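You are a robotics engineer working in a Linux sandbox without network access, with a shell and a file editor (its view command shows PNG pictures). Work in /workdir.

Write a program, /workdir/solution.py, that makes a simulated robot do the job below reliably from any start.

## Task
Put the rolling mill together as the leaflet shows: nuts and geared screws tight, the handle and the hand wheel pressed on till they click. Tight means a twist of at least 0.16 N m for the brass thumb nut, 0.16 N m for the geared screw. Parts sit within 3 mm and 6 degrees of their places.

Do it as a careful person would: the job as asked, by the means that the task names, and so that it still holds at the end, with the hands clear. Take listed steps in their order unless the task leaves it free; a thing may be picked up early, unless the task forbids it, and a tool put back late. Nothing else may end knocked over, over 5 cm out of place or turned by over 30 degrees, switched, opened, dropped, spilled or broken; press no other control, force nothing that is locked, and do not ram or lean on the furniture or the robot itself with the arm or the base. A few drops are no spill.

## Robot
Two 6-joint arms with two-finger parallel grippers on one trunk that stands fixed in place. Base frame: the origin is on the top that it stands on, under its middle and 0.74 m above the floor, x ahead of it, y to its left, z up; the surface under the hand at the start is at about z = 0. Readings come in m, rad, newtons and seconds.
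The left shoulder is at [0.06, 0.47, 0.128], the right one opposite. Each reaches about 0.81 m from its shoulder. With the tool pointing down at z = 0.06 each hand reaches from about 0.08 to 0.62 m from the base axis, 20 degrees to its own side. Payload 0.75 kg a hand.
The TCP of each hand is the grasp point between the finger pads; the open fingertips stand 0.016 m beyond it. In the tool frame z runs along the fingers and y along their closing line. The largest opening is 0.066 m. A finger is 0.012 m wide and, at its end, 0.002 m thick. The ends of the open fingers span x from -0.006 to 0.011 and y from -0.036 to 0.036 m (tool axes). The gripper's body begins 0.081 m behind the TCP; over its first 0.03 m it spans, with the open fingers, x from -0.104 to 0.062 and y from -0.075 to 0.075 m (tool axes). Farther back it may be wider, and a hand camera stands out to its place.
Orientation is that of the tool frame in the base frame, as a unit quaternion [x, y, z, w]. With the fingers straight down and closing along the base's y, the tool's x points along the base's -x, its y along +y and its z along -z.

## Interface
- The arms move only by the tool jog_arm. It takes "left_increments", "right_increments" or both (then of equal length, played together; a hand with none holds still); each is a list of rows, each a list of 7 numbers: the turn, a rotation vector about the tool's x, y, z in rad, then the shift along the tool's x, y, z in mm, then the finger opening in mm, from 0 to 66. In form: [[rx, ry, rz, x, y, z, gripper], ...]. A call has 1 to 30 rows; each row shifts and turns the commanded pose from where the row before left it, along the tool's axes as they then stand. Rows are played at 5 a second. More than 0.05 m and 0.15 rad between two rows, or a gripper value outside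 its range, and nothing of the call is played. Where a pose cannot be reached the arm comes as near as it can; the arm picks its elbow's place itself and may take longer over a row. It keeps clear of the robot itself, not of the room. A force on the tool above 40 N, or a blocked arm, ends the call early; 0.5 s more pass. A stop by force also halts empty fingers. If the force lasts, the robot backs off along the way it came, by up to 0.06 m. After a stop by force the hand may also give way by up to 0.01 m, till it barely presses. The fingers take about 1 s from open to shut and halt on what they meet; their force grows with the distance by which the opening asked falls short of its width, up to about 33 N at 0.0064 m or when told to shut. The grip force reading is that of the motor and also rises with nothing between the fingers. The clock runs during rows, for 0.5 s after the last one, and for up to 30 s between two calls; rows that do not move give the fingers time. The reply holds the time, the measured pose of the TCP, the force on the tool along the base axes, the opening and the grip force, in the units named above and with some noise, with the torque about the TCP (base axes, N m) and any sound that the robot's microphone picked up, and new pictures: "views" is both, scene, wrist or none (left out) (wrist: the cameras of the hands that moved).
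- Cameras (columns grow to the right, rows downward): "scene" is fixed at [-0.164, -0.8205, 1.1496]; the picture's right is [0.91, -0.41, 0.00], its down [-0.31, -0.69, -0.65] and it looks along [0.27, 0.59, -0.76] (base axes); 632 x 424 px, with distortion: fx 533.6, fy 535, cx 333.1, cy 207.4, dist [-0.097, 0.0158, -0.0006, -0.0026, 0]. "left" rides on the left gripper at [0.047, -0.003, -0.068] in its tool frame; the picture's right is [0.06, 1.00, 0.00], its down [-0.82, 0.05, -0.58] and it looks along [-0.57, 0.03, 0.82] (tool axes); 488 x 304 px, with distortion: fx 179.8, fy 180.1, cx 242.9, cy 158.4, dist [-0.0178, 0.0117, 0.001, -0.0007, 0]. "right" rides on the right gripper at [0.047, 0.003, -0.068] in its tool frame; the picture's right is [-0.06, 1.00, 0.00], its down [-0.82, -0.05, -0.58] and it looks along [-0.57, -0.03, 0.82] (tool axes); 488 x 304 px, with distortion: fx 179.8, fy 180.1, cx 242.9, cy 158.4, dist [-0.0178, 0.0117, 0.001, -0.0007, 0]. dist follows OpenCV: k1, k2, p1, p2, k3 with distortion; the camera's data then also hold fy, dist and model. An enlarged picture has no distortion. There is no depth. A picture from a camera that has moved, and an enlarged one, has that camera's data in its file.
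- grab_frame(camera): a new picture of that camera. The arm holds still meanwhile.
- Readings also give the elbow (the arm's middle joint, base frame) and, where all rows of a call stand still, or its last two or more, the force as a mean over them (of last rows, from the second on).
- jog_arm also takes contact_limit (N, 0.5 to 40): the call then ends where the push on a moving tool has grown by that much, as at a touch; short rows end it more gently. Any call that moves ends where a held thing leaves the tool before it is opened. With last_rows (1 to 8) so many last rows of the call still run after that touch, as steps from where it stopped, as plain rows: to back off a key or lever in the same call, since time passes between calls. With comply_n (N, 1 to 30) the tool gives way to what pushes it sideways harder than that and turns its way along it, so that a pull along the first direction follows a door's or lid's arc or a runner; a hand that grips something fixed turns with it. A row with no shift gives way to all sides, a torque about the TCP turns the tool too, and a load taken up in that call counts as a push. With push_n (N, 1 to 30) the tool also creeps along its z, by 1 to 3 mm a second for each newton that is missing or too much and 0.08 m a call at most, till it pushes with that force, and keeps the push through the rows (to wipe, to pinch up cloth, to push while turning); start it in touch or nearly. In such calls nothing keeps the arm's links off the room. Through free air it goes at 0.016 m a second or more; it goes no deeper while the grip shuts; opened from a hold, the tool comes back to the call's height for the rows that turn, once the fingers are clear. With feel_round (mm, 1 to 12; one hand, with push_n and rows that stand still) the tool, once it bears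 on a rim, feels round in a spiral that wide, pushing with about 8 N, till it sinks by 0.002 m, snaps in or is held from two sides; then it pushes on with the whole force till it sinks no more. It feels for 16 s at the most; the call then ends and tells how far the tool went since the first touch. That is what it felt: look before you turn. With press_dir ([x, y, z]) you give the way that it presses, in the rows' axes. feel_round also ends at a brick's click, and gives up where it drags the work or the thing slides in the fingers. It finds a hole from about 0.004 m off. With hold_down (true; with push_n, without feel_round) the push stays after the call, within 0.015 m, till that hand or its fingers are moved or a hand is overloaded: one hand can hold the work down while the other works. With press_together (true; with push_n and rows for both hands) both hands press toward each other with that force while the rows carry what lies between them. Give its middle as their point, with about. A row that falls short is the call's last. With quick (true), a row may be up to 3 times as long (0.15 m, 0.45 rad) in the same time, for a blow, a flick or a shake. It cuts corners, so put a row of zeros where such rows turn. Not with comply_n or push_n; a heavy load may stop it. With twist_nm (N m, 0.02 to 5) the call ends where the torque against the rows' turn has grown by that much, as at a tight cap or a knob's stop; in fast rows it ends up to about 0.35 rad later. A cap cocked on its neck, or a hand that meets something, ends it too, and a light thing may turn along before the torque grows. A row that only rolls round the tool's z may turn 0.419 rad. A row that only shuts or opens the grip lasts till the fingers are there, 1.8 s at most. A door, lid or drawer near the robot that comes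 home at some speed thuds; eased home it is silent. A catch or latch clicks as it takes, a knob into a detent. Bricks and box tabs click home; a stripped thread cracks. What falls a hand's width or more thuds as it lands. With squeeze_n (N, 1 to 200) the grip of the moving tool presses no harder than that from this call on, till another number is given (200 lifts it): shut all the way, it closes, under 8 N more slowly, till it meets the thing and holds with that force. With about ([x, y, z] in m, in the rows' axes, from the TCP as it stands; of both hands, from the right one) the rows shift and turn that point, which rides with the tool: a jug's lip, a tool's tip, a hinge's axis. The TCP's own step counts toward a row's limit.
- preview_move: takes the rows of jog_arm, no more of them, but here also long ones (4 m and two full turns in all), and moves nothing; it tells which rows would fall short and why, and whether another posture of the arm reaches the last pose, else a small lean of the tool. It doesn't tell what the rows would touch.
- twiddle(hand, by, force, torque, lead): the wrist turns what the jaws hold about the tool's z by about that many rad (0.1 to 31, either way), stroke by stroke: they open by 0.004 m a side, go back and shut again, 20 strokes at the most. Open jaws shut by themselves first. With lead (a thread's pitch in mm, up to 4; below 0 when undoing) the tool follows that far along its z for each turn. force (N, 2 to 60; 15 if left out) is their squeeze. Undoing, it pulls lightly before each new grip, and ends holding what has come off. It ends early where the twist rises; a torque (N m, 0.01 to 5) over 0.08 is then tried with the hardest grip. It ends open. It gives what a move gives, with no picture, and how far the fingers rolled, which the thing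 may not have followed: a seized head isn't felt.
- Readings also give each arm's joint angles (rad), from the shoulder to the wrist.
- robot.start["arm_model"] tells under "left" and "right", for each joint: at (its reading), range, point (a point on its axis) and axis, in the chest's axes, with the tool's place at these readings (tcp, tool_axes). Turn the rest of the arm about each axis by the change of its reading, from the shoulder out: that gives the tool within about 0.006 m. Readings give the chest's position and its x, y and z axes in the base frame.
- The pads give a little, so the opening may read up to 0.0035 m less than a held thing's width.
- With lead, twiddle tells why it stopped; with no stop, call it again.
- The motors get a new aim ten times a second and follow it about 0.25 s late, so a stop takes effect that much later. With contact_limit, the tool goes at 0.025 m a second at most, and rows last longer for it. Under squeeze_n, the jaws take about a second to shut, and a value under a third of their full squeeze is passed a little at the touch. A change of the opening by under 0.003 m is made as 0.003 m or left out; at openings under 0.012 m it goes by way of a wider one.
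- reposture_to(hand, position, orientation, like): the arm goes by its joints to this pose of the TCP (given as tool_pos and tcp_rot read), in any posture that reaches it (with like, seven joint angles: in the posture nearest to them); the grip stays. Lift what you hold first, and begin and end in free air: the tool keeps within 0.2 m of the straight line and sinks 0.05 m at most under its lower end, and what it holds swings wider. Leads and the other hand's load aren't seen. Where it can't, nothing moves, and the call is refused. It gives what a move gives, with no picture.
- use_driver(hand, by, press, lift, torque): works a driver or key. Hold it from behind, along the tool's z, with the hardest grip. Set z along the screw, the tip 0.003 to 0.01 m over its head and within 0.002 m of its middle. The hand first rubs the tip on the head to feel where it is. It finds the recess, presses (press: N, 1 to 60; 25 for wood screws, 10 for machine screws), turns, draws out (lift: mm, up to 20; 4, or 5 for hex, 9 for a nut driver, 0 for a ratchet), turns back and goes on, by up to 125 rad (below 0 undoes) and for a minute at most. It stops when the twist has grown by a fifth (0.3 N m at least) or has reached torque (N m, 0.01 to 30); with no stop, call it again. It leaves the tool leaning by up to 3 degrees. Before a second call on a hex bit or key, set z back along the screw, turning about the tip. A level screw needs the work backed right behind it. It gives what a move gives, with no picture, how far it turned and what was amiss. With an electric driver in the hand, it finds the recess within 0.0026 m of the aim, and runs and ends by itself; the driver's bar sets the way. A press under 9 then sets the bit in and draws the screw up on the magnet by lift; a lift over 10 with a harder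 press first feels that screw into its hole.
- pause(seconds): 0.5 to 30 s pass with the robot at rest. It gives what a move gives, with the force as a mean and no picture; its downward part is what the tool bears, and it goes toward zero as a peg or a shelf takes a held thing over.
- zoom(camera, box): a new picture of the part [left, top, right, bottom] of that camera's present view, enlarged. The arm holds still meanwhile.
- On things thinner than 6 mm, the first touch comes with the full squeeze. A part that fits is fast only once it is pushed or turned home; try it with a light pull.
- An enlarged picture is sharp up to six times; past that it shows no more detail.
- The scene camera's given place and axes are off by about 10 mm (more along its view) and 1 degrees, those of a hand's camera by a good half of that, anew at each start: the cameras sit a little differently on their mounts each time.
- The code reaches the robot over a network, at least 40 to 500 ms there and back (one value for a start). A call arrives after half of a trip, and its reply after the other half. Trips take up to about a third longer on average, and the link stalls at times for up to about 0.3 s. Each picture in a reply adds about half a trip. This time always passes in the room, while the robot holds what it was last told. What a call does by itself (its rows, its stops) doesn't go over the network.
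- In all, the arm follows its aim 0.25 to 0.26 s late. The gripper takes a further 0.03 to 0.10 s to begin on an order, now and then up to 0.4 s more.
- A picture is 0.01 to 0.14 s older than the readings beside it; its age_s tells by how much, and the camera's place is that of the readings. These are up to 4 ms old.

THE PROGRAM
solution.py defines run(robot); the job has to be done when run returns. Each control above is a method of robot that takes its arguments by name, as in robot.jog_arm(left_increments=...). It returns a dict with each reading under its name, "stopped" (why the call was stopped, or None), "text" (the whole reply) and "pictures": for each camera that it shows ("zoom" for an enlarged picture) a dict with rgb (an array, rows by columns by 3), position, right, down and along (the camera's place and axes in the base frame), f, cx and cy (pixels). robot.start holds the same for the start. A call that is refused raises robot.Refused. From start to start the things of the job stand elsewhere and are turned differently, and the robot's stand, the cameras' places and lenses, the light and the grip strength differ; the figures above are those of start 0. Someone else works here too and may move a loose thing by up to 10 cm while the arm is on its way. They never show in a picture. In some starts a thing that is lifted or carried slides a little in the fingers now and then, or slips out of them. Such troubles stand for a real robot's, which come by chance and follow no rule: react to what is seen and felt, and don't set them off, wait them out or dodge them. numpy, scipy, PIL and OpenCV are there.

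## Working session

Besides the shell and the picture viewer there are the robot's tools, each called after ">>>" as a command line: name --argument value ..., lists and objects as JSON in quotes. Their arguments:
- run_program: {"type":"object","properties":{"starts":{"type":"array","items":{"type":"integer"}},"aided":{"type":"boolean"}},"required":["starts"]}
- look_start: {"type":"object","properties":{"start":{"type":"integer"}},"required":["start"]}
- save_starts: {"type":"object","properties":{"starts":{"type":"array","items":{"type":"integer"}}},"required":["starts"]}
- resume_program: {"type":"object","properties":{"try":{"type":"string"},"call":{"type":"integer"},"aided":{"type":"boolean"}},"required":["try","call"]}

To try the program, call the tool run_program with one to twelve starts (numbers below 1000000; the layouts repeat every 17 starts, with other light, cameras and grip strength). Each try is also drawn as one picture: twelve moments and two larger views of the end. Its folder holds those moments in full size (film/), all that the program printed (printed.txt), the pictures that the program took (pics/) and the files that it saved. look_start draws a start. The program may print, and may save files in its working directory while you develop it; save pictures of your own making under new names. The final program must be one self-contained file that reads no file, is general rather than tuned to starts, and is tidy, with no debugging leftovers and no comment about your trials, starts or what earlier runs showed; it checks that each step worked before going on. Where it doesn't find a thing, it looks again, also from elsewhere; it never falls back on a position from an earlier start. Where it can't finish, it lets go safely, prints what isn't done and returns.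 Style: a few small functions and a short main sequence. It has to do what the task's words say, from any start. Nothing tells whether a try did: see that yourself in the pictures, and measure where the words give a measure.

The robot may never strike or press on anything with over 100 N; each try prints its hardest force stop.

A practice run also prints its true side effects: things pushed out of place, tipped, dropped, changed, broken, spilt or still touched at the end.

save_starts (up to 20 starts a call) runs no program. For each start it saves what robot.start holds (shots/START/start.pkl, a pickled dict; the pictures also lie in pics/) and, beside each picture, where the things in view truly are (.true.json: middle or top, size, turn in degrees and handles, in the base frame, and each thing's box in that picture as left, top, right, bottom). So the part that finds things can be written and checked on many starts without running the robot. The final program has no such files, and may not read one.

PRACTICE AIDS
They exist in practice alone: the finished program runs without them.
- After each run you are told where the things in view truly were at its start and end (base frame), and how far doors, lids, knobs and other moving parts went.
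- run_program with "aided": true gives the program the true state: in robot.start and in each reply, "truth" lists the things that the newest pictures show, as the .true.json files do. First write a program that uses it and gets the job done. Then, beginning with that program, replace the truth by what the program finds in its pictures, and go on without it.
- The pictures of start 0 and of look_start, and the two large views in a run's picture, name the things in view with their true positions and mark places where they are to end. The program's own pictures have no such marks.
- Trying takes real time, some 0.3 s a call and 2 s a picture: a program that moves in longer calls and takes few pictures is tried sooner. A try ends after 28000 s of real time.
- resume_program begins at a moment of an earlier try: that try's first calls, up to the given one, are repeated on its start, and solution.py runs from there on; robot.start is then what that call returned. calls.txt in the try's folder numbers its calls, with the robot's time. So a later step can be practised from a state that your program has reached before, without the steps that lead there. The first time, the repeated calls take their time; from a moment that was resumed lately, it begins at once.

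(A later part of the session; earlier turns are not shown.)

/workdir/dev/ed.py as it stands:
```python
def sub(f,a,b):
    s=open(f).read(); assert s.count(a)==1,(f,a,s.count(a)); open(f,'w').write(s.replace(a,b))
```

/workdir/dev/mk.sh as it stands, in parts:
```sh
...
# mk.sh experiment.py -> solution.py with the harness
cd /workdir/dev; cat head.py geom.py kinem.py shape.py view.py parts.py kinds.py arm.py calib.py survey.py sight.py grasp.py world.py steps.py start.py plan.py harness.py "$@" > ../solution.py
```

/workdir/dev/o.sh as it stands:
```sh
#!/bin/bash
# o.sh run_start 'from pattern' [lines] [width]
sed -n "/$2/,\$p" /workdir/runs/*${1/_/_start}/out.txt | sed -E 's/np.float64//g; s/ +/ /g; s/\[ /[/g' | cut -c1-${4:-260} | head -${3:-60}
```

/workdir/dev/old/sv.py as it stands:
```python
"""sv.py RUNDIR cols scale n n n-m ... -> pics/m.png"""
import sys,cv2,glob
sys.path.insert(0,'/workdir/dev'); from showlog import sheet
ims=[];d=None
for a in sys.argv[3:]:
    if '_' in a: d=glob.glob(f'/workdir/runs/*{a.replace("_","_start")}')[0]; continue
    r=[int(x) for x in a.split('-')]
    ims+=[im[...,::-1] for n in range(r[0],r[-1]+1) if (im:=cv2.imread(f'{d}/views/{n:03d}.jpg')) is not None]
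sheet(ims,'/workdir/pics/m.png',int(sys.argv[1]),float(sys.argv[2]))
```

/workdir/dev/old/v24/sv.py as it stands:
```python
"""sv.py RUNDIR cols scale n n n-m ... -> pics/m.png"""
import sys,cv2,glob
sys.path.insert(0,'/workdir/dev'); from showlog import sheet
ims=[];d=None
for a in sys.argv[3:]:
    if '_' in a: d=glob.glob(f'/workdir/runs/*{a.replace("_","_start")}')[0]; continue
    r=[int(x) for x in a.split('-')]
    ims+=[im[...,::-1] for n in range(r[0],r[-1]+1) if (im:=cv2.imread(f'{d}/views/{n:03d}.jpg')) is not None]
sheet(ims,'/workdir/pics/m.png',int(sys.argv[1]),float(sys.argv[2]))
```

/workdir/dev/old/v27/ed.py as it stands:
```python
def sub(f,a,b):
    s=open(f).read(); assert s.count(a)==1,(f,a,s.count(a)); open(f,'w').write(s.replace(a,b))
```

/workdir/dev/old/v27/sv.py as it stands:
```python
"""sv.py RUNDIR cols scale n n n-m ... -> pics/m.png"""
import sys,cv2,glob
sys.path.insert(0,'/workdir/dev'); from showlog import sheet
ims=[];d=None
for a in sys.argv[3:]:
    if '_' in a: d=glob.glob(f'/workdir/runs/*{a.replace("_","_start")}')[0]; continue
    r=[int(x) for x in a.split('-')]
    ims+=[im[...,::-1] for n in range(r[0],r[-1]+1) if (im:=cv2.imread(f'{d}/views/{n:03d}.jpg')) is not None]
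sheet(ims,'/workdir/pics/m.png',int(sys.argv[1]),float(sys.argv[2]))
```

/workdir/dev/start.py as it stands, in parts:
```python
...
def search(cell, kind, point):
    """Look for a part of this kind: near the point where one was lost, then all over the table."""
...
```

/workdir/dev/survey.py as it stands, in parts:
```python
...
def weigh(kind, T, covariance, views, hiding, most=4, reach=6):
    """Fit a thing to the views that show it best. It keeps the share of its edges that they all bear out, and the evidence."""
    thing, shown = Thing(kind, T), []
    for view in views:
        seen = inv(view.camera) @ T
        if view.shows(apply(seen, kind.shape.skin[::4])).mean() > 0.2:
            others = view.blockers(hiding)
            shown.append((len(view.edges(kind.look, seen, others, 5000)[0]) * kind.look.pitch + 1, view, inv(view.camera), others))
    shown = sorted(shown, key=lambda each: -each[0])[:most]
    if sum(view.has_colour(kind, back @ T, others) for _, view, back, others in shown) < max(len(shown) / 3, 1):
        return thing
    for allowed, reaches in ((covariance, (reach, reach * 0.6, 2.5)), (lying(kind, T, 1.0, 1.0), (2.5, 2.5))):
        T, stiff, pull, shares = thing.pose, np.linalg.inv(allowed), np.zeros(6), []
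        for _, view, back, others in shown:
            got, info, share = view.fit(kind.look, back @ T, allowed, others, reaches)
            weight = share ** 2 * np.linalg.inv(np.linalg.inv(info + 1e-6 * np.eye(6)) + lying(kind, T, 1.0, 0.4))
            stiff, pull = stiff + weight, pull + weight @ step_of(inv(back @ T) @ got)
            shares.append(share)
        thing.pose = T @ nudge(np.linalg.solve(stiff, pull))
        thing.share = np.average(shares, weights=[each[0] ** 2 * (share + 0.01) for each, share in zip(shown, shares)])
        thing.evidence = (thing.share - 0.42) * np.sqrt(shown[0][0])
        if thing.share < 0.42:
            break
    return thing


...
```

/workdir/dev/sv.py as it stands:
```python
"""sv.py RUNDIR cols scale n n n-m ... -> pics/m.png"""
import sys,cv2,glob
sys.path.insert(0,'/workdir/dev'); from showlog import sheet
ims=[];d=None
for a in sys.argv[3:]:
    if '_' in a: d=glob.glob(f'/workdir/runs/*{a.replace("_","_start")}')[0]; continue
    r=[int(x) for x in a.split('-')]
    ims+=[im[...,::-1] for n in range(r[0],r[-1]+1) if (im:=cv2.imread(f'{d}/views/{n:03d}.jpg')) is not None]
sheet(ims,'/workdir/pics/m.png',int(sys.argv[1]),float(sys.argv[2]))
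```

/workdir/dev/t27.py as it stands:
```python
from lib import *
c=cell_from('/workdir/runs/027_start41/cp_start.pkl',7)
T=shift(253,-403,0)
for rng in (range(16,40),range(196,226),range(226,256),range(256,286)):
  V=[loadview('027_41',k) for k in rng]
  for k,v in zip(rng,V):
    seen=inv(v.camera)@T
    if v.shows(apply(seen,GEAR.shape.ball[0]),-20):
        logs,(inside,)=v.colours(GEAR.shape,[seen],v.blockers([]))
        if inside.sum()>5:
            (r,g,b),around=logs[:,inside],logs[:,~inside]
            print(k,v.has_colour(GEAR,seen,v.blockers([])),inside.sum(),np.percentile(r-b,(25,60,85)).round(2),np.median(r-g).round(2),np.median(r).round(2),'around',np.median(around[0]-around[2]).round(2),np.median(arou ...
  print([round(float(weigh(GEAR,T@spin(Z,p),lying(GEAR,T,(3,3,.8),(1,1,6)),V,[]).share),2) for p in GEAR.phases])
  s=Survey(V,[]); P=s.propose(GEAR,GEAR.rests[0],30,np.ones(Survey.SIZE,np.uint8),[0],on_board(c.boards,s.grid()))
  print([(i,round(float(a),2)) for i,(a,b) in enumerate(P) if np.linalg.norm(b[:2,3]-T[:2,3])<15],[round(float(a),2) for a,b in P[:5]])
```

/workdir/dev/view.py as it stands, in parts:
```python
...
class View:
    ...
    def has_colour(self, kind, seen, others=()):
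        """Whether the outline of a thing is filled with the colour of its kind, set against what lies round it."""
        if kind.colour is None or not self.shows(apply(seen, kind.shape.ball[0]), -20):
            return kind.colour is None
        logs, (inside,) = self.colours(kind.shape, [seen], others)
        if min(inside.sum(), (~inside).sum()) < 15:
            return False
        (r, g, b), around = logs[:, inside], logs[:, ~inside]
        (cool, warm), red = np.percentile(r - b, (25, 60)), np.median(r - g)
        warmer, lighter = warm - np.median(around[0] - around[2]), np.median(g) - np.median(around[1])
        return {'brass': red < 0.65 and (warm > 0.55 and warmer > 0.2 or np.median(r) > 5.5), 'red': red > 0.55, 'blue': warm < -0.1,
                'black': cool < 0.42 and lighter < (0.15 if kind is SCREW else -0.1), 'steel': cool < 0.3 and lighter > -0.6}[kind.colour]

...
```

```bash
cd /workdir/dev; export OMP_NUM_THREADS=1 OPENBLAS_NUM_THREADS=1; python - <<'E'
import ed
ed.sub('view.py','''        return {'brass': red < 0.65 and (warm > 0.55 and warmer > 0.2 or np.median(r) > 5.5), 'red': red > 0.55, 'blue': warm < -0.1,''','''        glare = np.median(r) > 5.5 or np.median(r) > 5.3 and lighter > 0.08 and np.percentile(r - b, 90) > warm + 0.08
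        return {'brass': red < 0.65 and (warm > 0.55 and warmer > 0.2 or glare), 'red': red > 0.55, 'blue': warm < -0.1,''')
ed.sub('survey.py','''    shown = sorted(shown, key=lambda each: -each[0])[:most]
    if sum(view.has_colour(kind, back @ T, others) for _, view, back, others in shown) < max(len(shown) / 3, 1):
        return thing
''','''    shown = sorted(shown, key=lambda each: -each[0])[:most]
    hues = sum(view.has_colour(kind, back @ T, others) for _, view, back, others in shown)
    if not hues:
        return thing
''')
ed.sub('survey.py','''        thing.evidence = (thing.share - 0.42)''','''        thing.share -= 0.12 * (hues < len(shown) / 3)
        thing.evidence = (thing.share - 0.42)''')
E
python t27.py | grep -v "^[0-9]* True"; ./o.sh 027_34 'STEP 14' 70 230
```

```text
[0.71, 0.7, 0.56]
[(0, 0.47)] [0.47, 0.31, 0.27, 0.26, 0.23]
216 False 6 [0.29 0.54 0.63] 0.17 4.55 around 0.03 5.2 4.38
[0.56, 0.67, 0.53]
[(0, 0.43)] [0.43, 0.29, 0.23, 0.23, 0.2]
246 False 19 [0.17 0.26 0.51] 0.02 5.29 around -0.01 5.26 5.27
[0.66, 0.69, 0.61]
[(0, 0.49)] [0.49, 0.31, 0.28, 0.23, 0.22]
276 False 11 [0.28 0.33 0.48] 0.06 4.74 around 0.08 5.17 4.67
[0.7, 0.69, 0.55]
[(0, 0.47)] [0.47, 0.31, 0.22, 0.22, 0.21]
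[505 929s v168] STEP 14
[505 929s v168] PLAN thumb nut [273. -240. 16.] right 0.6 w 21.6 tilt 8 7 drop 7.5 direct 
[508 938s v169] identify thumb nut ('thumb nut', 0.69, array([0.83, 2.19, 0.42]), 3)
[511 942s v170] at part 0.78 [0.6 0.9 1.4 -0.2 0. 0.2] [0.8 0.4 1. ]
[512 944s v170] gripped 21.6 of 21.6 force 32.9
[514 947s v171] in hand True 0.7 21.6 [-0.1 -0.7 1. 0.4 0.2 0. ]
[518 954s v173] look (True, True) mill 0.72 [1.3 0.2 0.1 0.2 -0.3 -0.1] load 0.71 [-0. 0.2 -0.1 0.8 0. 0. ] [-0.79 -0.1 29.27]
[519 956s v173] near [0.27 -0.57 21.77] 0.17
[520 958s v173] near [0.21 0.78 18.86] 0.53
[521 960s v173] sink [0.07 -0.39 6.69] to 9 [-1.2 -1.1 1.8]
[526 966s v175] guesses [(0.68, [-0.2, 0.2, -1.8]), (0.32, [-0.0, 1.1, 7.3]), (0.35, [0.2, 1.2, 7.8])]
[526 966s v175] inspect 0.68 [0.42 -0.3 -1.76] [-2.3 1.8 0. ]
[530 979s v176] over right True 0.8 [-0.4 -0.8 0.6 1.8 -1.4 -0. ]
[533 986s v176] stroke [-0.1 -0.1 -1.1] 5.2 False w 21.4 twist 0.02 [-1.22 -0.29 1.08]
[539 999s v176] stroke [0.8 -0.3 -0.5] 10.4 False w 21.2 twist -0.01 [-1.09 0.6 -0.88]
[545 1010s v176] stroke [0.5 -0.3 -1. ] 15.6 False w 21.2 twist 0.03 [-0.92 0.6 0.46]
[550 1020s v176] stroke [-1. -0.1 -2.5] 20.8 False w 21.4 twist 0.02 [-1.1 0.05 2.56]
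[556 1031s v176] stroke [-0.8 -0.1 0. ] 25.9 False w 21.4 twist 0.04 [-0.82 0.65 -0.69]
[562 1042s v176] stroke [0.9 -0.1 -0.6] 31.1 False w 21.2 twist 0.01 [-0.89 0.37 0.24]
[570 1058s v176] stroke [0.9 0.3 -0.1] 36.3 False w 21.4 twist 0.02 [-1.11 0.78 -1.31]
[576 1075s v176] > jog_arm stopped in row 8 (right hand): the torque grew by the amount asked; the commanded pose is now the measured one
[576 1075s v176] stroke [0.2 -1.8 0.3] 40.0 True w 21.4 twist -0.07 [-1.81 -0.28 -3.91]
[593 1095s v176] pulled 0.0 [-0.03, -0.04, -0.01, -0.07, -0.04, 0.02, 0.07, 0.03, 0.04, 0.08] 0.0
[593 1095s v176] stroke [-0.1 3.5 -7.1] 40.4 False w 0.0 twist 0.08 [-5.52 -1.4 13.01]
[601 1112s v176] > jog_arm stopped in row 10 (right hand): the torque grew by the amount asked; the commanded pose is now the measured one
[601 1112s v176] stroke [-20.2 -25.4 -2.6] 41.1 True w 0.0 twist 0.07 [-2.13 10.14 1.9 ]
[603 1114s v176] > jog_arm stops so far: 1, the hardest at 40 N stopped in row 2 (right hand): the force on the tool passed its limit at 40 N (the readings are from after the stop); the commanded pose is now the measured one
[603 1114s v176] MISHAP the right arm was stopped: stopped in row 2 (right hand): the force on the tool passed its limit at 40 N (the readings are from after the stop); the commanded pose is now the measured one
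[609 1121s v177] over right False 0.3 [0. 0. 0. 0. 0. 0.]
[614 1133s v177] stroke [-1.3 0.4 -4.1] 5.2 False w 0.0 twist -0.02 [8.86 -3.06 -1.56]
[616 1138s v177] > jog_arm stops so far: 2, the hardest at 40 N stopped in row 13 (right hand): the arm was blocked (hand on something outside); the commanded pose is now the measured one
[616 1138s v177] MISHAP the right arm was stopped: stopped in row 13 (right hand): the arm was blocked (hand on something outside); the commanded pose is now the measured one
[621 1145s v178] over right False 0.24 [0. 0. 0. 0. 0. 0.]
[626 1156s v178] stroke [0.5 0.1 -4.4] 5.2 False w 0.0 twist -0.02 [-2.06 2.92 -7.07]
[628 1160s v178] > jog_arm stops so far: 3, the hardest at 40 N stopped in row 7 (right hand): the arm was blocked (hand on something outside); the commanded pose is now the measured one
[628 1160s v178] MISHAP the right arm was stopped: stopped in row 7 (right hand): the arm was blocked (hand on something outside); the commanded pose is now the measured one
[630 1163s v178] FAILED 14
[630 1163s v178] checkpoint 14
[630 1163s v178] cpu 3.0
[630 1163s v178] STEP 15
[630 1163s v178] PLAN geared screw [345. -205. 37.] right 1.3 w 46.6 tilt 23 22 drop 9.5 direct 
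[632 1168s v179] identify geared screw ('geared screw', 0.8, array([1.67, -4. , 0.21]), 0)
[635 1172s v180] at part 0.78 [0.6 -1. -0.5 0.4 0. 0.1] [0.9 0.8 1.3]
[636 1174s v180] gripped 45.8 of 46.6 force 32.3
[638 1177s v181] in hand True 0.7 45.8 [-0.3 0.5 0.5 -0. 0.4 -0. ]
[642 1184s v183] wide look 0.23
[643 1184s v184] look (False, True) mill 0.08 [0. 0. 0. 0. 0. 0.] load 0.7 [-0. -0. 0.1 -0.1 0. 0. ] [0.39 0. 32.43]
[644 1188s v184] near [-0.89 0.44 21.95] 0.24
[645 1191s v184] sink [0.06 0.57 8.13] to 11 [3.6 9. -0.4]
[650 1195s v186] wide look 0.23
[651 1195s v187] guesses [(0.17, [-0.4, -0.4, 0.5]), (0.16, [-0.1, 0.6, 4.0]), (0.17, [0.5, -0.3, 9.3])]
[654 1201s v189] wide look 0.49
[655 1201s v190] guesses [(0.19, [0.5, -0.5, 0.8]), (0.15, [-0.0, 0.2, 5.8]), (0.17, [-0.9, 0.2, 4.3])]
[658 1206s v192] wide look 0.36
[659 1206s v193] guesses [(0.16, [-0.1, -0.5, -2.6]), (0.15, [-0.9, 0.4, 4.8]), (0.13, [-0.8, -0.2, 9.3])]
[659 1206s v193] MISHAP the geared screw is not in the mill [277. 67. 245.]
[668 1237s v196] identify geared screw ('geared screw', 0.82, array([-0.44, -0.1 , -0.07]), 161)
[668 1237s v196] odd geared screw [([205.0, 128.0, 34.0], 0.82, 161), ([206.0, 128.0, 34.0], 0.74, 160), ([205.0, 129.0, 34.0], 0.54, 163), ([210.0, 11.0, 29.0], 0.46, 74), ([210.0, 11.0, 29.0], 0.45, 74)]
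[668 1237s v196] search 0 [('geared screw', [205.0, 128.0, 34.0], 0.82, 161)]
[668 1237s v196] PLAN geared screw [205. 128. 34.] right 8.8 w 15.8 tilt 49 55 drop 0.0 [133.61 -90. 4.43] 
[674 1259s v197] at part 0.6 [0.6 -0.3 -0.1 0.2 0.3 -0.5] [0. -3.9 1.7]
[675 1260s v197] gripped 15.2 of 15.8 force 33.4
[677 1264s v198] in hand True 0.71 15.2 [-0.2 -1.1 -1.8 -2.3 0.2 0. ]
[682 1279s v199] set down [-0.4 -0.8 0.8 -0.2 -0. -0.1] [-0.8 -3.4 3.1]
[684 1283s v199] PLAN geared screw [110. -90. 15.] right 2.6 w 46.6 tilt 22 45 drop 9.5 direct 
[686 1288s v200] identify geared screw ('geared screw', 0.71, array([-0.84, 2.58, 0.43]), 64)
[690 1294s v201] at part 0.72 [-0.1 -0.5 1.3 0.2 -0.2 0. ] [-0.6 4.8 -0.8]
[691 1295s v201] gripped 46.0 of 46.6 force 32.6
[693 1298s v202] in hand True 0.69 46.0 [-0. 0.4 0.1 -0. 0. 0. ]
[697 1306s v204] wide look 0.26
```

```bash
cd /workdir/dev; cat jg.py; python jg.py 027_34 right 562 603 | cut -c1-210; grep -a -n "" ../runs/027_start34/calls.txt | sed -n '570,580p' | cut -c1-200
```

```text
"""jg.py run_start arm first last: the calls"""
from lib import *
f=open(glob.glob(f'/workdir/runs/*{sys.argv[1].replace("_","_start")}/jogs.pkl')[0],'rb'); a=sys.argv[2]; R0=None
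np.set_printoptions(precision=2,suppress=True,linewidth=220)
while True:
    try: n,name,k,r=pickle.load(f)
    except EOFError: break
    if int(sys.argv[3])<=n<=int(sys.argv[4]):
        R=Rotation.from_quat(r[a+'_tcp_rot']); R0=R0 or R; rows=np.array(k.get(a+'_increments',[[0]*7]))
        print(n,len(rows),{x:y for x,y in k.items() if 'incr' not in x and x!='press_dir'},(1000*np.array(r[a+'_tool_pos'])).round(1),np.degrees((R*R0.inv()).as_rotvec()).round(1),'F',r[a+'_ft_force'],'T',r[a+'_wrist_torque'],'q',np.array(r[a+'_joint angles'])[[0,1,3,4,5,6]].round(3),r[a+'_grip_width'],r.get('heard',''))
562 13 {'twist_nm': 0.1} [300.8   3.2 150.8] [0. 0. 0.] F [2.7, 5.1, 0.0] T [-0.01, 0.11, 0.01] q [ 1.11  0.64  0.87 -0.03  1.61  2.58] 0.0212 
563 1 {'squeeze_n': 200} [300.7   2.6 151.5] [-0.3 -0.  -0.4] F [-1.9, -2.7, -1.0] T [0.12, -0.02, 0.03] q [ 1.11  0.64  0.87 -0.03  1.61  2.59] 0.0331 
564 13 {} [301.1   3.9 153.1] [  2.4   0.6 -63.4] F [2.3, 4.0, -0.5] T [-0.01, -0.06, 0.0] q [ 1.11  0.64  0.87 -0.03  1.61 -2.59] 0.0331 
565 1 {} [301.1   3.9 153.3] [  2.4   0.6 -63.4] F [1.7, 3.6, -0.4] T [-0.09, 0.04, -0.02] q [ 1.11  0.64  0.87 -0.03  1.61 -2.59] 0.0331 
566 3 {} [302.7   2.1 148.9] [  1.8   0.4 -63. ] F [-1.2, -3.3, -0.2] T [0.11, -0.01, -0.01] q [ 1.11  0.65  0.87 -0.03  1.61 -2.6 ] 0.0331 
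567 3 {} [302.6   3.1 149.6] [  1.7   0.3 -63. ] F [-2.5, -6.1, -1.4] T [0.01, -0.04, 0.02] q [ 1.11  0.65  0.86 -0.03  1.62 -2.6 ] 0.0331 
568 1 {'squeeze_n': 15} [302.4   3.2 149.6] [  1.6   0.4 -63. ] F [-2.1, -6.2, 0.1] T [0.1, -0.01, 0.0] q [ 1.11  0.65  0.86 -0.03  1.62 -2.6 ] 0.0219 
569 7 {'twist_nm': 0.1} [299.8   1.8 148.6] [ -4.5   0.4 132.8] F [-3.2, -5.8, 0.5] T [-0.02, 0.06, 0.02] q [ 1.11  0.65  0.86 -0.03  1.63  0.26] 0.0214 
570 24 {'twist_nm': 0.1} [300.6   3.7 148.2] [-0.8  0.5 -0.8] F [-0.2, -1.8, -0.3] T [-0.06, 0.17, 0.02] q [ 1.11  0.66  0.85 -0.03  1.62  2.6 ] 0.0214 
571 1 {'squeeze_n': 200} [301.    4.2 148.2] [-0.6  0.4 -1.2] F [0.8, 1.3, 0.3] T [-0.09, 0.08, 0.01] q [ 1.11  0.66  0.85 -0.03  1.62  2.61] 0.0334 
572 13 {} [301.    4.5 148.1] [  1.6   0.6 -63.4] F [-1.6, -2.5, -1.1] T [0.01, -0.06, 0.0] q [ 1.11  0.66  0.85 -0.03  1.62 -2.59] 0.0334 
573 1 {} [301.    4.5 148.1] [  1.6   0.7 -63.2] F [0.4, 0.1, 0.3] T [-0.06, -0.02, -0.01] q [ 1.11  0.66  0.85 -0.02  1.62 -2.6 ] 0.0334 
574 1 {'squeeze_n': 15} [303.1   3.6 145.6] [  1.6   0.6 -63.4] F [-0.5, -1.8, 0.2] T [0.14, -0.07, 0.02] q [ 1.11  0.66  0.86 -0.03  1.61 -2.6 ] 0.0212 
575 30 {'twist_nm': 0.1} [299.9   1.8 144.7] [ -4.7   0.9 128.7] F [-3.2, -8.6, -0.2] T [0.07, -0.02, 0.06] q [ 1.11  0.66  0.86 -0.03  1.63  0.34] 0.0212 
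576 23 {'twist_nm': 0.1} [299.9   2.6 144.5] [-3.6  0.8 89.3] F [2.0, 4.2, 6.4] T [-0.07, 0.06, -0.07] q [ 1.11  0.66  0.86 -0.02  1.62  1.02] 0.0214 
577 1 {'squeeze_n': 200} [299.6   1.8 144.5] [-3.6  0.9 89.8] F [0.9, -0.9, -0.3] T [-0.11, 0.07, -0.04] q [ 1.11  0.66  0.86 -0.02  1.63  1.02] 0.0331 
578 9 {} [323.1  -4.3 144.5] [  2.4  -0.3 -67.7] F [10.9, 10.3, -1.7] T [-0.07, 0.02, -0.37] q [ 1.07  0.66  0.86 -0.04  1.6  -2.55] 0.034 
579 8 {} [323.2  -4.2 144.6] [  2.7  -0.3 -67. ] F [12.1, 12.5, -7.9] T [-0.03, -0.16, -0.35] q [ 1.07  0.65  0.87 -0.04  1.58 -2.57] 0.0343 
580 8 {} [320.   -3.6 146.4] [  2.5  -0.1 -65.6] F [16.9, 16.5, -4.2] T [0.03, -0.15, -0.45] q [ 1.08  0.65  0.87 -0.04  1.59 -2.59] 0.034 
581 7 {} [303.4  -0.3 155.4] [  2.2   0.4 -62.1] F [18.1, 17.1, 1.1] T [-0.06, -0.12, -0.35] q [ 1.1   0.63  0.87 -0.03  1.61 -2.62] 0.0334 
582 1 {} [302.7  -0.4 155.6] [  2.2   0.5 -64.3] F [16.5, 11.5, -3.0] T [0.06, -0.18, -0.27] q [ 1.1   0.63  0.87 -0.03  1.62 -2.58] 0.0334 
583 2 {'squeeze_n': 200} [287.7   8.7 161.1] [  3.    1.1 -62. ] F [13.1, 14.7, -0.3] T [0.18, -0.05, -0.04] q [ 1.13  0.62  0.87 -0.02  1.61 -2.59] 0.0 
584 1 {} [292.4   6.1 161. ] [  3.    1.  -64.3] F [15.4, 12.3, 0.0] T [0.16, -0.04, -0.03] q [ 1.13  0.62  0.87 -0.02  1.62 -2.56] 0.0 
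585 1 {} [295.3   4.3 160.8] [  2.8   0.8 -66.8] F [16.5, 11.9, 0.5] T [0.12, -0.1, -0.04] q [ 1.12  0.62  0.87 -0.02  1.62 -2.52] 0.0 
586 1 {} [295.8   3.9 160.8] [  3.    0.9 -69.1] F [17.2, 16.5, 1.8] T [0.02, -0.02, -0.01] q [ 1.12  0.62  0.87 -0.02  1.62 -2.48] 0.0 
587 1 {} [295.8   3.5 160.9] [  3.    0.8 -71.5] F [14.7, 10.2, -2.0] T [0.17, -0.15, -0.07] q [ 1.12  0.62  0.87 -0.02  1.62 -2.44] 0.0 
588 1 {} [295.6   3.  160.8] [  2.9   0.8 -73.8] F [14.4, 10.7, -1.2] T [0.14, -0.15, -0.04] q [ 1.12  0.62  0.87 -0.02  1.62 -2.4 ] 0.0 
589 1 {} [295.5   2.8 161. ] [  2.9   0.9 -75.9] F [13.2, 9.0, -2.9] T [0.2, -0.14, 0.02] q [ 1.12  0.62  0.87 -0.02  1.62 -2.37] 0.0 
590 1 {} [296.6   2.5 160.7] [  3.    0.8 -78.1] F [17.1, 13.7, 3.7] T [0.08, 0.06, 0.07] q [ 1.12  0.62  0.87 -0.03  1.62 -2.33] 0.0 
591 1 {} [295.2   2.  161.3] [  2.9   0.8 -80.3] F [12.8, 7.1, -3.0] T [0.12, -0.14, 0.03] q [ 1.12  0.62  0.87 -0.03  1.62 -2.29] 0.0 
592 1 {} [295.4   1.8 161.3] [  3.    0.7 -82.7] F [13.9, 7.5, -1.5] T [0.2, -0.04, 0.05] q [ 1.12  0.62  0.87 -0.03  1.62 -2.25] 0.0 
593 1 {} [296.2   1.5 161.4] [  3.1   0.7 -85. ] F [16.2, 12.8, 0.6] T [0.04, -0.06, 0.08] q [ 1.12  0.62  0.87 -0.03  1.62 -2.21] 0.0 
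594 1 {'squeeze_n': 200} [259.3  13.2 160.2] [  1.1   1.9 -81.6] F [0.0, -1.2, -1.0] T [0.07, -0.03, -0.01] q [ 1.18  0.62  0.87 -0.    1.65 -2.2 ] 0.034 
595 2 {} [259.1  12.4 160.6] [  0.4   2.1 -58.2] F [-0.5, -3.8, -2.1] T [0.04, -0.03, 0.0] q [ 1.18  0.62  0.87 -0.    1.65 -2.61] 0.034 
596 1 {} [259.1  12.4 160.8] [  0.4   2.1 -58.2] F [-1.1, -2.4, -1.4] T [0.05, -0.01, 0.0] q [ 1.18  0.62  0.87 -0.    1.65 -2.61] 0.034 
597 13 {} [257.3  14.5 151. ] [ -0.1   1.9 -56.3] F [-1.0, -3.6, -1.4] T [-0.07, 0.08, 0.02] q [ 1.19  0.64  0.88 -0.    1.64 -2.64] 0.034 
598 13 {} [271.1  15.6 150.9] [  1.6   1.8 -61. ] F [-10.0, -4.0, 2.4] T [-0.08, 0.0, -0.23] q [ 1.16  0.64  0.87 -0.01  1.61 -2.58] 0.0338 
599 10 {} [271.5  15.4 150.8] [  1.1   1.6 -60.9] F [-20.0, -6.8, 7.1] T [-0.23, 0.0, -0.37] q [ 1.16  0.65  0.86 -0.01  1.63 -2.58] 0.0334 
600 1 {'squeeze_n': 15} [293.7   9.6 150.5] [  2.3   0.9 -61.3] F [-11.5, -0.5, 4.3] T [-0.06, 0.09, -0.05] q [ 1.13  0.65  0.86 -0.02  1.61 -2.61] 0.0 
601 30 {'twist_nm': 0.1} [299.5  13.1 150.3] [   5.2    1.9 -106.9] F [1.2, 3.1, -1.2] T [0.07, 0.0, 0.07] q [ 1.12  0.65  0.85 -0.02  1.59 -1.82] 0.0 
602 1 {'squeeze_n': 200} [302.5  20.6 152.5] [   7.5    3.2 -105.4] F [9.2, 16.7, -2.8] T [0.28, -0.11, 0.23] q [ 1.12  0.65  0.84 -0.02  1.55 -1.84] 0.0306 
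603 2 {} [308.8  15.7 153.5] [  6.1   1.9 -75.4] F [-0.6, -3.3, -2.0] T [-0.08, 0.01, 0.04] q [ 1.1   0.65  0.84 -0.02  1.56 -2.38] 0.0345 
570:570 1058.4 s jog_arm
571:571 1059.5 s jog_arm
572:572 1062.8 s jog_arm
573:573 1063.6 s jog_arm
574:574 1065.0 s jog_arm
575:575 1072.4 s jog_arm
576:576 1075.2 s jog_arm
577:577 1076.2 s jog_arm
578:578 1078.6 s jog_arm
579:579 1080.8 s jog_arm
580:580 1083.0 s jog_arm
```

```bash
cd /workdir/dev; python sv.py 3 0.6 027_34 174-178 184
```

```text
(no output)
```

View /workdir/pics/m.png

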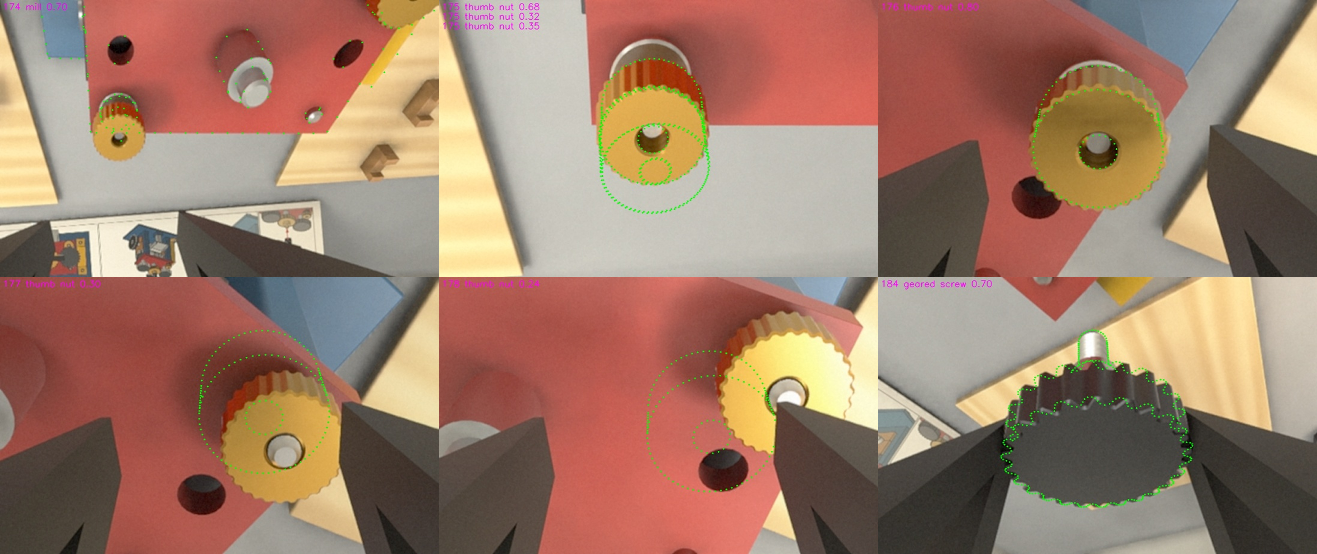

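```bash
cd /workdir/dev; python sv.py 4 0.48 027_35 40-41 027_39 40-41 027_46 77-78 027_41 112 027_46 194 027_44 162-163 216-217; ./o.sh 027_35 'STEP 0' 9 200;  ./o.sh 027_39 'STEP 0' 9 200; ./o.sh 027_46 'v76' 9 200; ./o.sh 027_41 'STEP 8' 8 200; ./o.sh 027_46 'v189' 12 200
```

```text
[83 164s v39] STEP 0
[83 164s v39] PLAN short bearing [401. 79. 12.] left 1.0 w 29.2 tilt 7 8 drop 14.0 direct 
[86 204s v40] identify short bearing ('short bearing', 0.86, array([-0.42, -0.82, -0.04]), 0)
[88 208s v41] MISHAP the short bearing is not where it was [401. 81. 51.]
[97 233s v44] identify short bearing ('short bearing', 0.91, array([0.9, 0.3, 0. ]), 1)
[97 233s v44] search 0 [('short bearing', [453.0, 3.0, 11.0], 0.91, 1)]
[97 233s v44] PLAN short bearing [453. 3. 11.] left 2.6 w 29.2 tilt 23 23 drop 14.0 direct 
[103 245s v45] at part 0.97 [0.1 0.5 0.8 -0.4 -0.1 -0.1] [1.2 -0.9 -2.2]
[104 247s v45] gripped 29.0 of 29.2 force 33.5
[83 179s v39] STEP 0
[83 179s v39] PLAN short bearing [427. 116. 12.] left 0.9 w 29.2 tilt 8 8 drop 14.0 direct 
[86 217s v40] identify short bearing ('short bearing', 0.93, array([-0.5 , -0.3 , -0.13]), 0)
[88 221s v41] MISHAP the short bearing is not where it was [425. 117. 50.]
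[96 243s v44] identify short bearing ('short bearing', 0.93, array([0.48, 0.31, 0.04]), 0)
[96 243s v44] search 0 [('short bearing', [450.0, 67.0, 11.0], 0.93, 0)]
[96 243s v44] PLAN short bearing [450. 67. 11.] left 1.0 w 29.2 tilt 8 8 drop 14.0 direct 
[100 252s v45] at part 0.94 [0.1 0.9 0.3 -0. 0.1 -0.1] [-0.1 0.4 1.7]
[101 254s v45] gripped 28.7 of 29.2 force 30.0
[180 355s v76] guesses [(0.87, [0.5, 0.4, 0.2]), (0.87, [0.5, 1.1, -0.2]), (0.87, [0.4, 1.8, -0.6]), (0.58, [-0.3, 6.9, -0.8]), (0.54, [-0.7, 9.1, -0.5])]
[180 355s v76] inspect 0.87 [0.19 0.56 0.33] [0.3 0.2 0. ]
[180 355s v76] checkpoint 2
[180 355s v76] cpu 1.7
[180 355s v76] STEP 3
[180 355s v76] PLAN tall bearing [461. 157. 22.] left 0.9 w 29.2 tilt 8 7 drop 0.0 direct 
[182 361s v77] identify tall bearing ('tall bearing', 0.93, array([-0.92, 0.1 , -0.04]), 14)
[184 364s v78] MISHAP the tall bearing is not where it was [461. 149. 66.]
[192 384s v81] identify tall bearing ('tall bearing', 0.97, array([-0.35, -0.13, -0.12]), 0)
[275 594s v111] STEP 8
[275 594s v111] PLAN feed table [411. -441. 33.] right 1.0 w 53.6 tilt 8 8 drop 0.0 direct 
[278 605s v112] identify feed table ('feed table', 0.28, array([-17.99, 6.2 , -17.39]), 75)
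[278 605s v112] MISHAP the feed table is not there [412. -464. 136.]
[286 625s v115] identify feed table ('feed table', 0.76, array([1.06, 1.68, -0.25]), 75)
[286 625s v115] search 0 [('feed table', [349.0, -416.0, 16.0], 0.76, 75)]
[286 625s v115] PLAN feed table [349. -416. 16.] right 3.2 w 53.6 tilt 30 45 drop 0.0 direct 
[290 636s v116] at part 0.76 [-0.4 -0.5 0.9 -0. -0.1 0. ] [-0.1 0.9 1.3]
[608 1150s v189] guesses [(0.77, [0.1, 0.1, -0.0]), (0.79, [-0.4, 0.2, 0.6]), (0.39, [-0.7, -0.4, 9.4]), (0.37, [-1.1, -0.3, 10.1]), (0.37, [-1.2, -0.2, 10.3])]
[608 1150s v189] inspect 0.79 [0.37 0.42 0.63] [0.9 -1.6 -0. ]
[608 1150s v189] checkpoint 14
[608 1150s v189] cpu 2.8
[608 1150s v189] STEP 15
[608 1150s v189] PLAN geared screw [286. -67. 21.] right 3.9 w 46.6 tilt 14 60 drop 9.5 direct 
[610 1158s v190] identify geared screw ('geared screw', 0.63, array([0.91, 0.83, 0.43]), 45)
[614 1165s v191] at part 0.63 [-0.4 -0.6 0.4 0.2 -0.2 0.1] [0.5 0.8 -1.8]
[615 1167s v191] gripped 45.7 of 46.6 force 33.1
[617 1169s v192] in hand True 0.68 45.7 [0.6 0.4 -0.3 -1. -0.8 -0. ]
[622 1179s v194] look (True, True) mill 0.77 [-0.1 -1. -0. -0.1 0.1 -0.7] load 0.7 [-0.2 23.1 5.4 32.1 0.2 -0.4] [17.05 15.14 39.18]
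[622 1179s v194] MISHAP the geared screw has shifted in the fingers [293. 87. 198.]
```

View /workdir/pics/m.png

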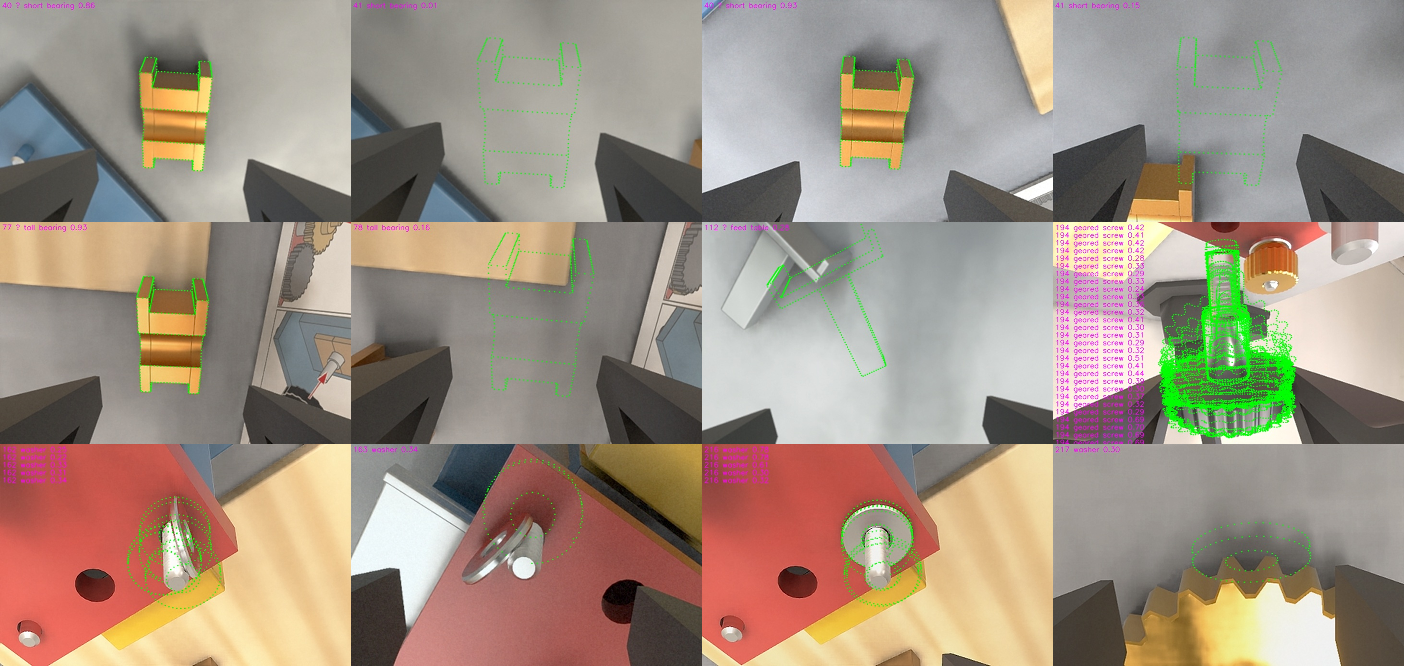

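```bash
cd /workdir/dev; ./o.sh 027_44 'STEP 11' 150 330 | grep -aE "PLAN|MISHAP|SLIP|search|survey|identify|inspect|odd|STEP" | head -50; grep -a "world" ../runs/027_start44/out.txt | sed -E 's/np.float64//g; s/\.0,/,/g' | cut -c 300-
```

```text
[391 720s v150] STEP 11
[391 720s v150] PLAN washer [274. -214. 18.] right 3.3 w 17.6 tilt 23 23 drop 7.0 direct 
[393 729s v151] identify washer ('washer', 0.82, array([0.56, 0.89, -0.01]), 179)
[408 767s v156] SLIP the washer slipped out of the fingers [2.18 -1.34 11.45]
[416 778s v160] inspect 0.5 [-0.5 0.66 11.11] [0.2 0.3 -0. ]
[419 784s v162] PLAN washer [294. 107. 140.] left 1.0 w 17.6 tilt 0 0 drop 3.0 direct 
[423 794s v163] MISHAP the washer is not where it was [296. 104. 180.]
[431 812s v166] identify washer ('washer', 0.34, array([1.5 , -0.1 , 0.29]), 72)
[434 824s v167] identify washer ('washer', 0.28, array([-4.5 , -16.2 , -9.42]), 13)
[436 829s v168] identify washer ('washer', 0.1, array([1.48, -5.32, -3.68]), 47)
[439 840s v169] identify washer ('washer', 0.43, array([-8.32, -1.79, -4.9 ]), 1)
[441 844s v170] identify washer None
[441 844s v170] odd washer [([256.0, 12.0, 9.0], 0.34, 71), ([215.0, -80.0, 12.0], 0.28, 43), ([277.0, -22.0, 18.0], 0.1, 46), ([376.0, 144.0, 6.0], 0.0, 73), ([279.0, -20.0, 19.0], 0.64, 50)]
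[441 844s v170] search 0 []
[450 875s v173] identify washer ('washer', 0.15, array([-3.05, 35.92, 0.17]), 0)
[453 892s v174] identify washer ('washer', 0.34, array([-7.17, -2.06, -6.46]), 1)
[456 904s v175] identify washer ('washer', 0.17, array([12.63, -2.49, -10.93]), 0)
[456 904s v175] odd washer [([374.0, 146.0, 7.0], 0.34, 82), ([215.0, -80.0, 12.0], 0.17, 43), ([367.0, 150.0, 6.0], 0.81, 16), ([279.0, -20.0, 19.0], 0.64, 50), ([152.0, 4.0, 4.0], 0.49, 65)]
[456 904s v175] search 1 []
[520 996s v206] identify washer ('washer', 0.89, array([-0.32, 0.4 , -0.11]), 0)
[522 1032s v207] identify washer None
[524 1046s v208] identify washer ('washer', 0.61, array([-1.1 , 0.56, -0.04]), 51)
[524 1046s v208] odd washer [([341.0, -426.0, 4.0], 0.61, 51), ([337.0, -451.0, 10.0], 0.72, 31), ([337.0, -452.0, 8.0], 0.72, 26), ([332.0, -474.0, 8.0], 0.72, 72), ([355.0, -469.0, 8.0], 0.68, 73)]
[524 1046s v208] odd brass gear [([218.0, -113.0, 27.0], 0.4, 104), ([218.0, -113.0, 27.0], 0.4, 104), ([218.0, -113.0, 27.0], 0.39, 104), ([426.0, -317.0, 23.0], 0.33, 83), ([426.0, -317.0, 23.0], 0.32, 83)]
[524 1046s v208] survey 1 [('hand wheel', [253.0, -320.0, 37.0], (0.84), 90), ('geared screw', [340.0, -220.0, 38.0], (0.86), 0), ('washer', [232.0, -214.0, 18.0], 0.89, 0), ('handle', [161.0, -17.0, 8.0], (0.94), 90), ('geared screw', [515.0, -236.0, 26.0], (0.83), 0), ('thumb nut', [445.0, 52.0, 8.0], (0.9), 0), ('thumb nut', 
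[524 1046s v208] PLAN washer [232. -214. 18.] right 3.2 w 17.6 tilt 22 23 drop 7.0 direct 
[556 1122s v216] inspect 0.78 [-0.25 -0.47 0.14] [0.3 0.3 0. ]
[556 1122s v216] STEP 12
[556 1122s v216] PLAN washer [341. -426. 4.] right 5.2 w 17.6 tilt 6 45 drop 7.0 direct BOLD
[560 1145s v217] MISHAP the washer is not where it was [339. -431. 42.]
[568 1164s v220] identify washer ('washer', 0.1, array([-5.37, -16.16, -9.44]), 0)
[570 1169s v221] identify washer ('washer', 0.89, array([-0.75, 5.45, 0.3 ]), 123)
[570 1169s v221] odd washer [([469.0, -555.0, 10.0], 0.1, 66), ([472.0, -345.0, 16.0], 0.89, 123), ([477.0, -347.0, 9.0], 0.71, 61), ([468.0, -554.0, 9.0], 0.68, 64), ([453.0, -319.0, 14.0], 0.0, 62)]
[570 1169s v221] search 0 [('washer', [472.0, -345.0, 16.0], 0.89, 123)]
[570 1169s v221] PLAN washer [472. -345. 16.] right 3.6 w 17.6 tilt 34 23 drop 7.0 direct 
[573 1180s v222] MISHAP the washer is not where it was [495. -345. 47.]
[581 1195s v225] identify washer None
[583 1200s v226] identify washer ('washer', 0.18, array([-10.26, -0.35, -5.26]), 75)
[583 1200s v226] odd washer [([477.0, -350.0, 7.0], 0.0, 93), ([560.0, -201.0, 9.0], 0.18, 71), ([540.0, -476.0, 3.0], 0.0, 2), ([538.0, -472.0, 7.0], 0.0, 29), ([539.0, -473.0, 5.0], 0.0, 21)]
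[583 1200s v226] search 0 []
[590 1222s v229] identify washer None
[592 1227s v230] identify washer ('washer', 0.22, array([-0.07, -7.97, -5.25]), 34)
[592 1227s v230] odd washer [([477.0, -339.0, 10.0], 0.79, 93), ([477.0, -350.0, 10.0], 0.75, 88), ([421.0, -194.0, 17.0], 0.0, 75), ([416.0, -548.0, 10.0], 0.22, 46), ([421.0, -548.0, 10.0], 0.0, 47)]
[592 1227s v230] search 1 []
[657 1342s v261] identify washer ('washer', 0.93, array([0.21, 0.08, -0.16]), 0)
[657 1342s v261] survey 2 [('hand wheel', [255.0, -321.0, 38.0], (0.82), 90), ('geared screw', [340.0, -222.0, 38.0], (0.8), 1), ('brass gear', [339.0, -452.0, 18.0], (0.83), 0), ('handle', [162.0, -16.0, 8.0], (0.92), 90), ('geared screw', [515.0, -237.0, 26.0], (0.81), 0), ('thumb nut', [410.0, -41.0, 7.0], (0.93), 0), ('thumb
[657 1342s v261] PLAN washer [253. 112. 1.] left 14.9 w 17.6 tilt 30 30 drop 3.0 direct 
[679 1397s v268] MISHAP the washer has shifted in the fingers [347. 14. 176.]
[693 1426s v272] identify washer ('washer', 0.96, array([1.41, 0.77, -0.22]), 0)
[693 1426s v272] search 0 [('washer', [111.0, 43.0, 1.0], 0.96, 0)]
, -321, 37.0], (0.84)), ('grooved roller', [440, 318, 32.0], (0.77)), ('geared screw', [340, -221, 38.0], (0.83)), ('plain roller', [377, 306, 32.0], (0.69)), ('washer', [232, -214, 18.0], (1.0)), ('washer', [274, -214, 18.0], (1.0)), ('bridge', [424, -173, 30.0], (0.97)), ('gear guard', [271, 415, 58.0], (0.87)), ('tall bearing', [135, 200, 18.0], (0.94)), ('tall bearing', [308, 265, 27.0], (0.88)), ('short bearing', [428, 180, 21.0], (0.88)), ('short bearing', [184, 501, 11.0], (0.87)), ('brass gear', [338, -453, 15.0], (0.79)), ('pressure block', [337, 520, 9.0], (0.89)), ('handle', [162, -17, 8.0], (0.95)), ('pressure block', [207, 210, 18.0], (0.86)), ('geared screw', [515, -237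, 26.0], (0.81)), ('feed table', [513, -396, 33.0], (0.81)), ('thumb nut', [446, 52, 7.0], (0.93)), ('thumb nut', [410, -42, 7.0], (0.9))] missing []
```

```bash
cd /workdir/runs; grep -a "look (False" 02[367]*/out.txt | cut -c1-130 | grep -v "start49\|start34\|start32" | head -20; echo; grep -ac "wide look" 02[37]*/out.txt | tr '\n' ' '; echo; grep -a "over .* False" 02[367]*/out.txt | cut -c1-100 | head; python - <<'E'
import re,glob,numpy as np
Z={'n':[],'s':[]}; M=[]; O=[]
for f in glob.glob('/workdir/runs/02[37]*/out.txt'):
    if 'start49' in f or 'start34' in f: continue
    for l in open(f,errors='ignore'):
        m=re.search(r'stroke .* w ([\d.]+) twist \S+ \[(.*)\]',l)
        if m: Z['n' if float(m[1])<30 else 's'].append([float(v) for v in m[2].split()]+[float(m[1])])
        m=re.search(r'look \(True, \w+\) mill ([\d.]+)',l)
        if m: M.append(float(m[1]))
        m=re.search(r'over \w+ True ([\d.]+)',l)
        if m: O.append(float(m[1]))
for k,v in Z.items(): print(k,len(v),np.percentile(np.array(v),[0,1,5,50,95,99,100],axis=0).round(1).T)
print(np.percentile(M,[0,1,5,50]),np.percentile(O,[0,1,5,50]))
E
```

```text
023_start20/out.txt:[363 770s v140]   look (False, True) mill -0.15 [0. 0. 0. 0. 0. 0.] load 0.88 [ 0.   0.  -0.1  0.   0.  -0. ] 
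023_start22/out.txt:[468 888s v191]   look (False, True) mill -0.15 [0. 0. 0. 0. 0. 0.] load 0.92 [ 0.  -0.1  0.  -0.  -0.   0. ] 
023_start26/out.txt:[370 779s v144]   look (False, True) mill -0.15 [0. 0. 0. 0. 0. 0.] load 0.98 [ 0.2  0.  -5.6  0.  -0.2  1. ] 
023_start27/out.txt:[376 755s v147]   look (False, True) mill -0.15 [0. 0. 0. 0. 0. 0.] load 0.94 [ 0.   0.1 -0.1  0.  -0.  -0. ] 
023_start29/out.txt:[390 750s v151]   look (False, True) mill -0.15 [0. 0. 0. 0. 0. 0.] load 0.92 [-0.  0. -0.  0.  0. -0.] [ 0.21
023_start31/out.txt:[362 757s v145]   look (False, True) mill -0.15 [0. 0. 0. 0. 0. 0.] load 0.88 [-0. -0. -0. -0.  0. -0.] [-0.42
023_start33/out.txt:[337 665s v135]   look (False, True) mill -0.15 [0. 0. 0. 0. 0. 0.] load 0.95 [ 0.  -0.  -0.1 -0.1  0.  -0.1] 
026_start20/out.txt:[387 740s v131]   look (False, True) mill -0.15 [0. 0. 0. 0. 0. 0.] load 0.91 [ 0.   0.  -0.1  0.   0.   0. ] 
026_start20/out.txt:[401 775s v135]   look (False, True) mill -0.15 [0. 0. 0. 0. 0. 0.] load 0.95 [-0.5  0.1 -0.   0.3  1.6 -0.2] 
026_start20/out.txt:[416 812s v139]   look (False, True) mill -0.15 [0. 0. 0. 0. 0. 0.] load 0.95 [-2.3 -0.2 -0.3 -1.   6.5 -0.9] 
026_start22/out.txt:[448 891s v163]   look (False, True) mill -0.15 [0. 0. 0. 0. 0. 0.] load 0.9 [ 0.1 -0.  -0.   0.   0.   0. ] [
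026_start26/out.txt:[426 816s v145]   look (False, True) mill -0.15 [0. 0. 0. 0. 0. 0.] load 0.99 [ 0. -0. -0. -0. -0.  0.] [-0.35
026_start31/out.txt:[341 575s v120]   look (False, True) mill -0.15 [0. 0. 0. 0. 0. 0.] load 0.91 [ 0. -0. -0. -0.  0. -0.] [-0.61
027_start35/out.txt:[359 767s v142]   look (False, True) mill -0.15 [0. 0. 0. 0. 0. 0.] load 0.91 [ 0.  -0.  -0.1 -0.1  0.   0. ] 
027_start36/out.txt:[346 626s v135]   look (False, True) mill -0.15 [0. 0. 0. 0. 0. 0.] load 0.93 [ 0.  -0.  -0.1  0.  -0.   0. ] 
027_start39/out.txt:[407 949s v155]   look (False, True) mill -0.15 [0. 0. 0. 0. 0. 0.] load 0.95 [ 0. -0. -0. -0. -0. -0.] [ 0.71
027_start41/out.txt:[348 753s v138]   look (False, True) mill -0.15 [0. 0. 0. 0. 0. 0.] load 0.95 [-0.1  0.1 -0.1  0.1 -0.  -0. ] 
027_start44/out.txt:[382 708s v147]   look (False, True) mill -0.15 [0. 0. 0. 0. 0. 0.] load 0.93 [-0.  0. -0.  0. -0.  0.] [-0.58
027_start46/out.txt:[380 720s v151]   look (False, True) mill -0.15 [0. 0. 0. 0. 0. 0.] load 0.97 [-0.1 -0.   0.   0.  -0.   0. ] 
027_start47/out.txt:[353 644s v139]   look (False, True) mill -0.15 [0. 0. 0. 0. 0. 0.] load 0.95 [ 0.  -0.  -0.1  0.  -0.   0.1] 

023_start20/out.txt:2 023_start21/out.txt:3 023_start22/out.txt:2 023_start23/out.txt:1 023_start25/out.txt:2 023_start26/out.txt:3 023_start27/out.txt:3 023_start28/out.txt:0 023_start29/out.txt:3 023_start31/out.txt:3 023_start32/out.txt:0 023_start33/out.txt:3 027_start34/out.txt:10 027_start35/out.txt:3 027_start36/out.txt:3 027_start38/out.txt:2 027_start39/out.txt:2 027_start41/out.txt:2 027_start44/out.txt:2 027_start46/out.txt:3 027_start47/out.txt:2 027_start49/out.txt:22 027_start50/out.txt:2 
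026_start20/out.txt:[1026 2047s v251]   over left False 0.3 [0. 0. 0. 0. 0. 0.]
026_start20/out.txt:[1050 2085s v262]   over left False 0.34 [0. 0. 0. 0. 0. 0.]
026_start20/out.txt:[1069 2120s v270]   over left False 0.35 [0. 0. 0. 0. 0. 0.]
027_start34/out.txt:[609 1121s v177]   over right False 0.3 [0. 0. 0. 0. 0. 0.]
027_start34/out.txt:[621 1145s v178]   over right False 0.24 [0. 0. 0. 0. 0. 0.]
n 360 [[-3.  -1.8 -1.1 -0.1  1.8  2.3  4.5]
 [-6.2 -2.4 -1.3  0.3  1.6  1.9 11. ]
 [-6.6 -4.7 -3.9 -0.6  3.1  4.7 11.8]
 [ 0.  20.6 20.9 21.3 22.  22.1 22.3]]
s 348 [[-9.  -2.7 -1.1 -0.2  1.1  2.   4. ]
 [-4.8 -2.6 -0.9  0.3  0.9  1.3  1.7]
 [-6.7 -5.4 -4.2 -0.8  2.8  5.2  7.8]
 [43.9 45.7 45.8 46.2 46.4 46.5 46.5]]
[0.5    0.5673 0.6165 0.76  ] [0.75   0.7593 0.78   0.83  ]
```

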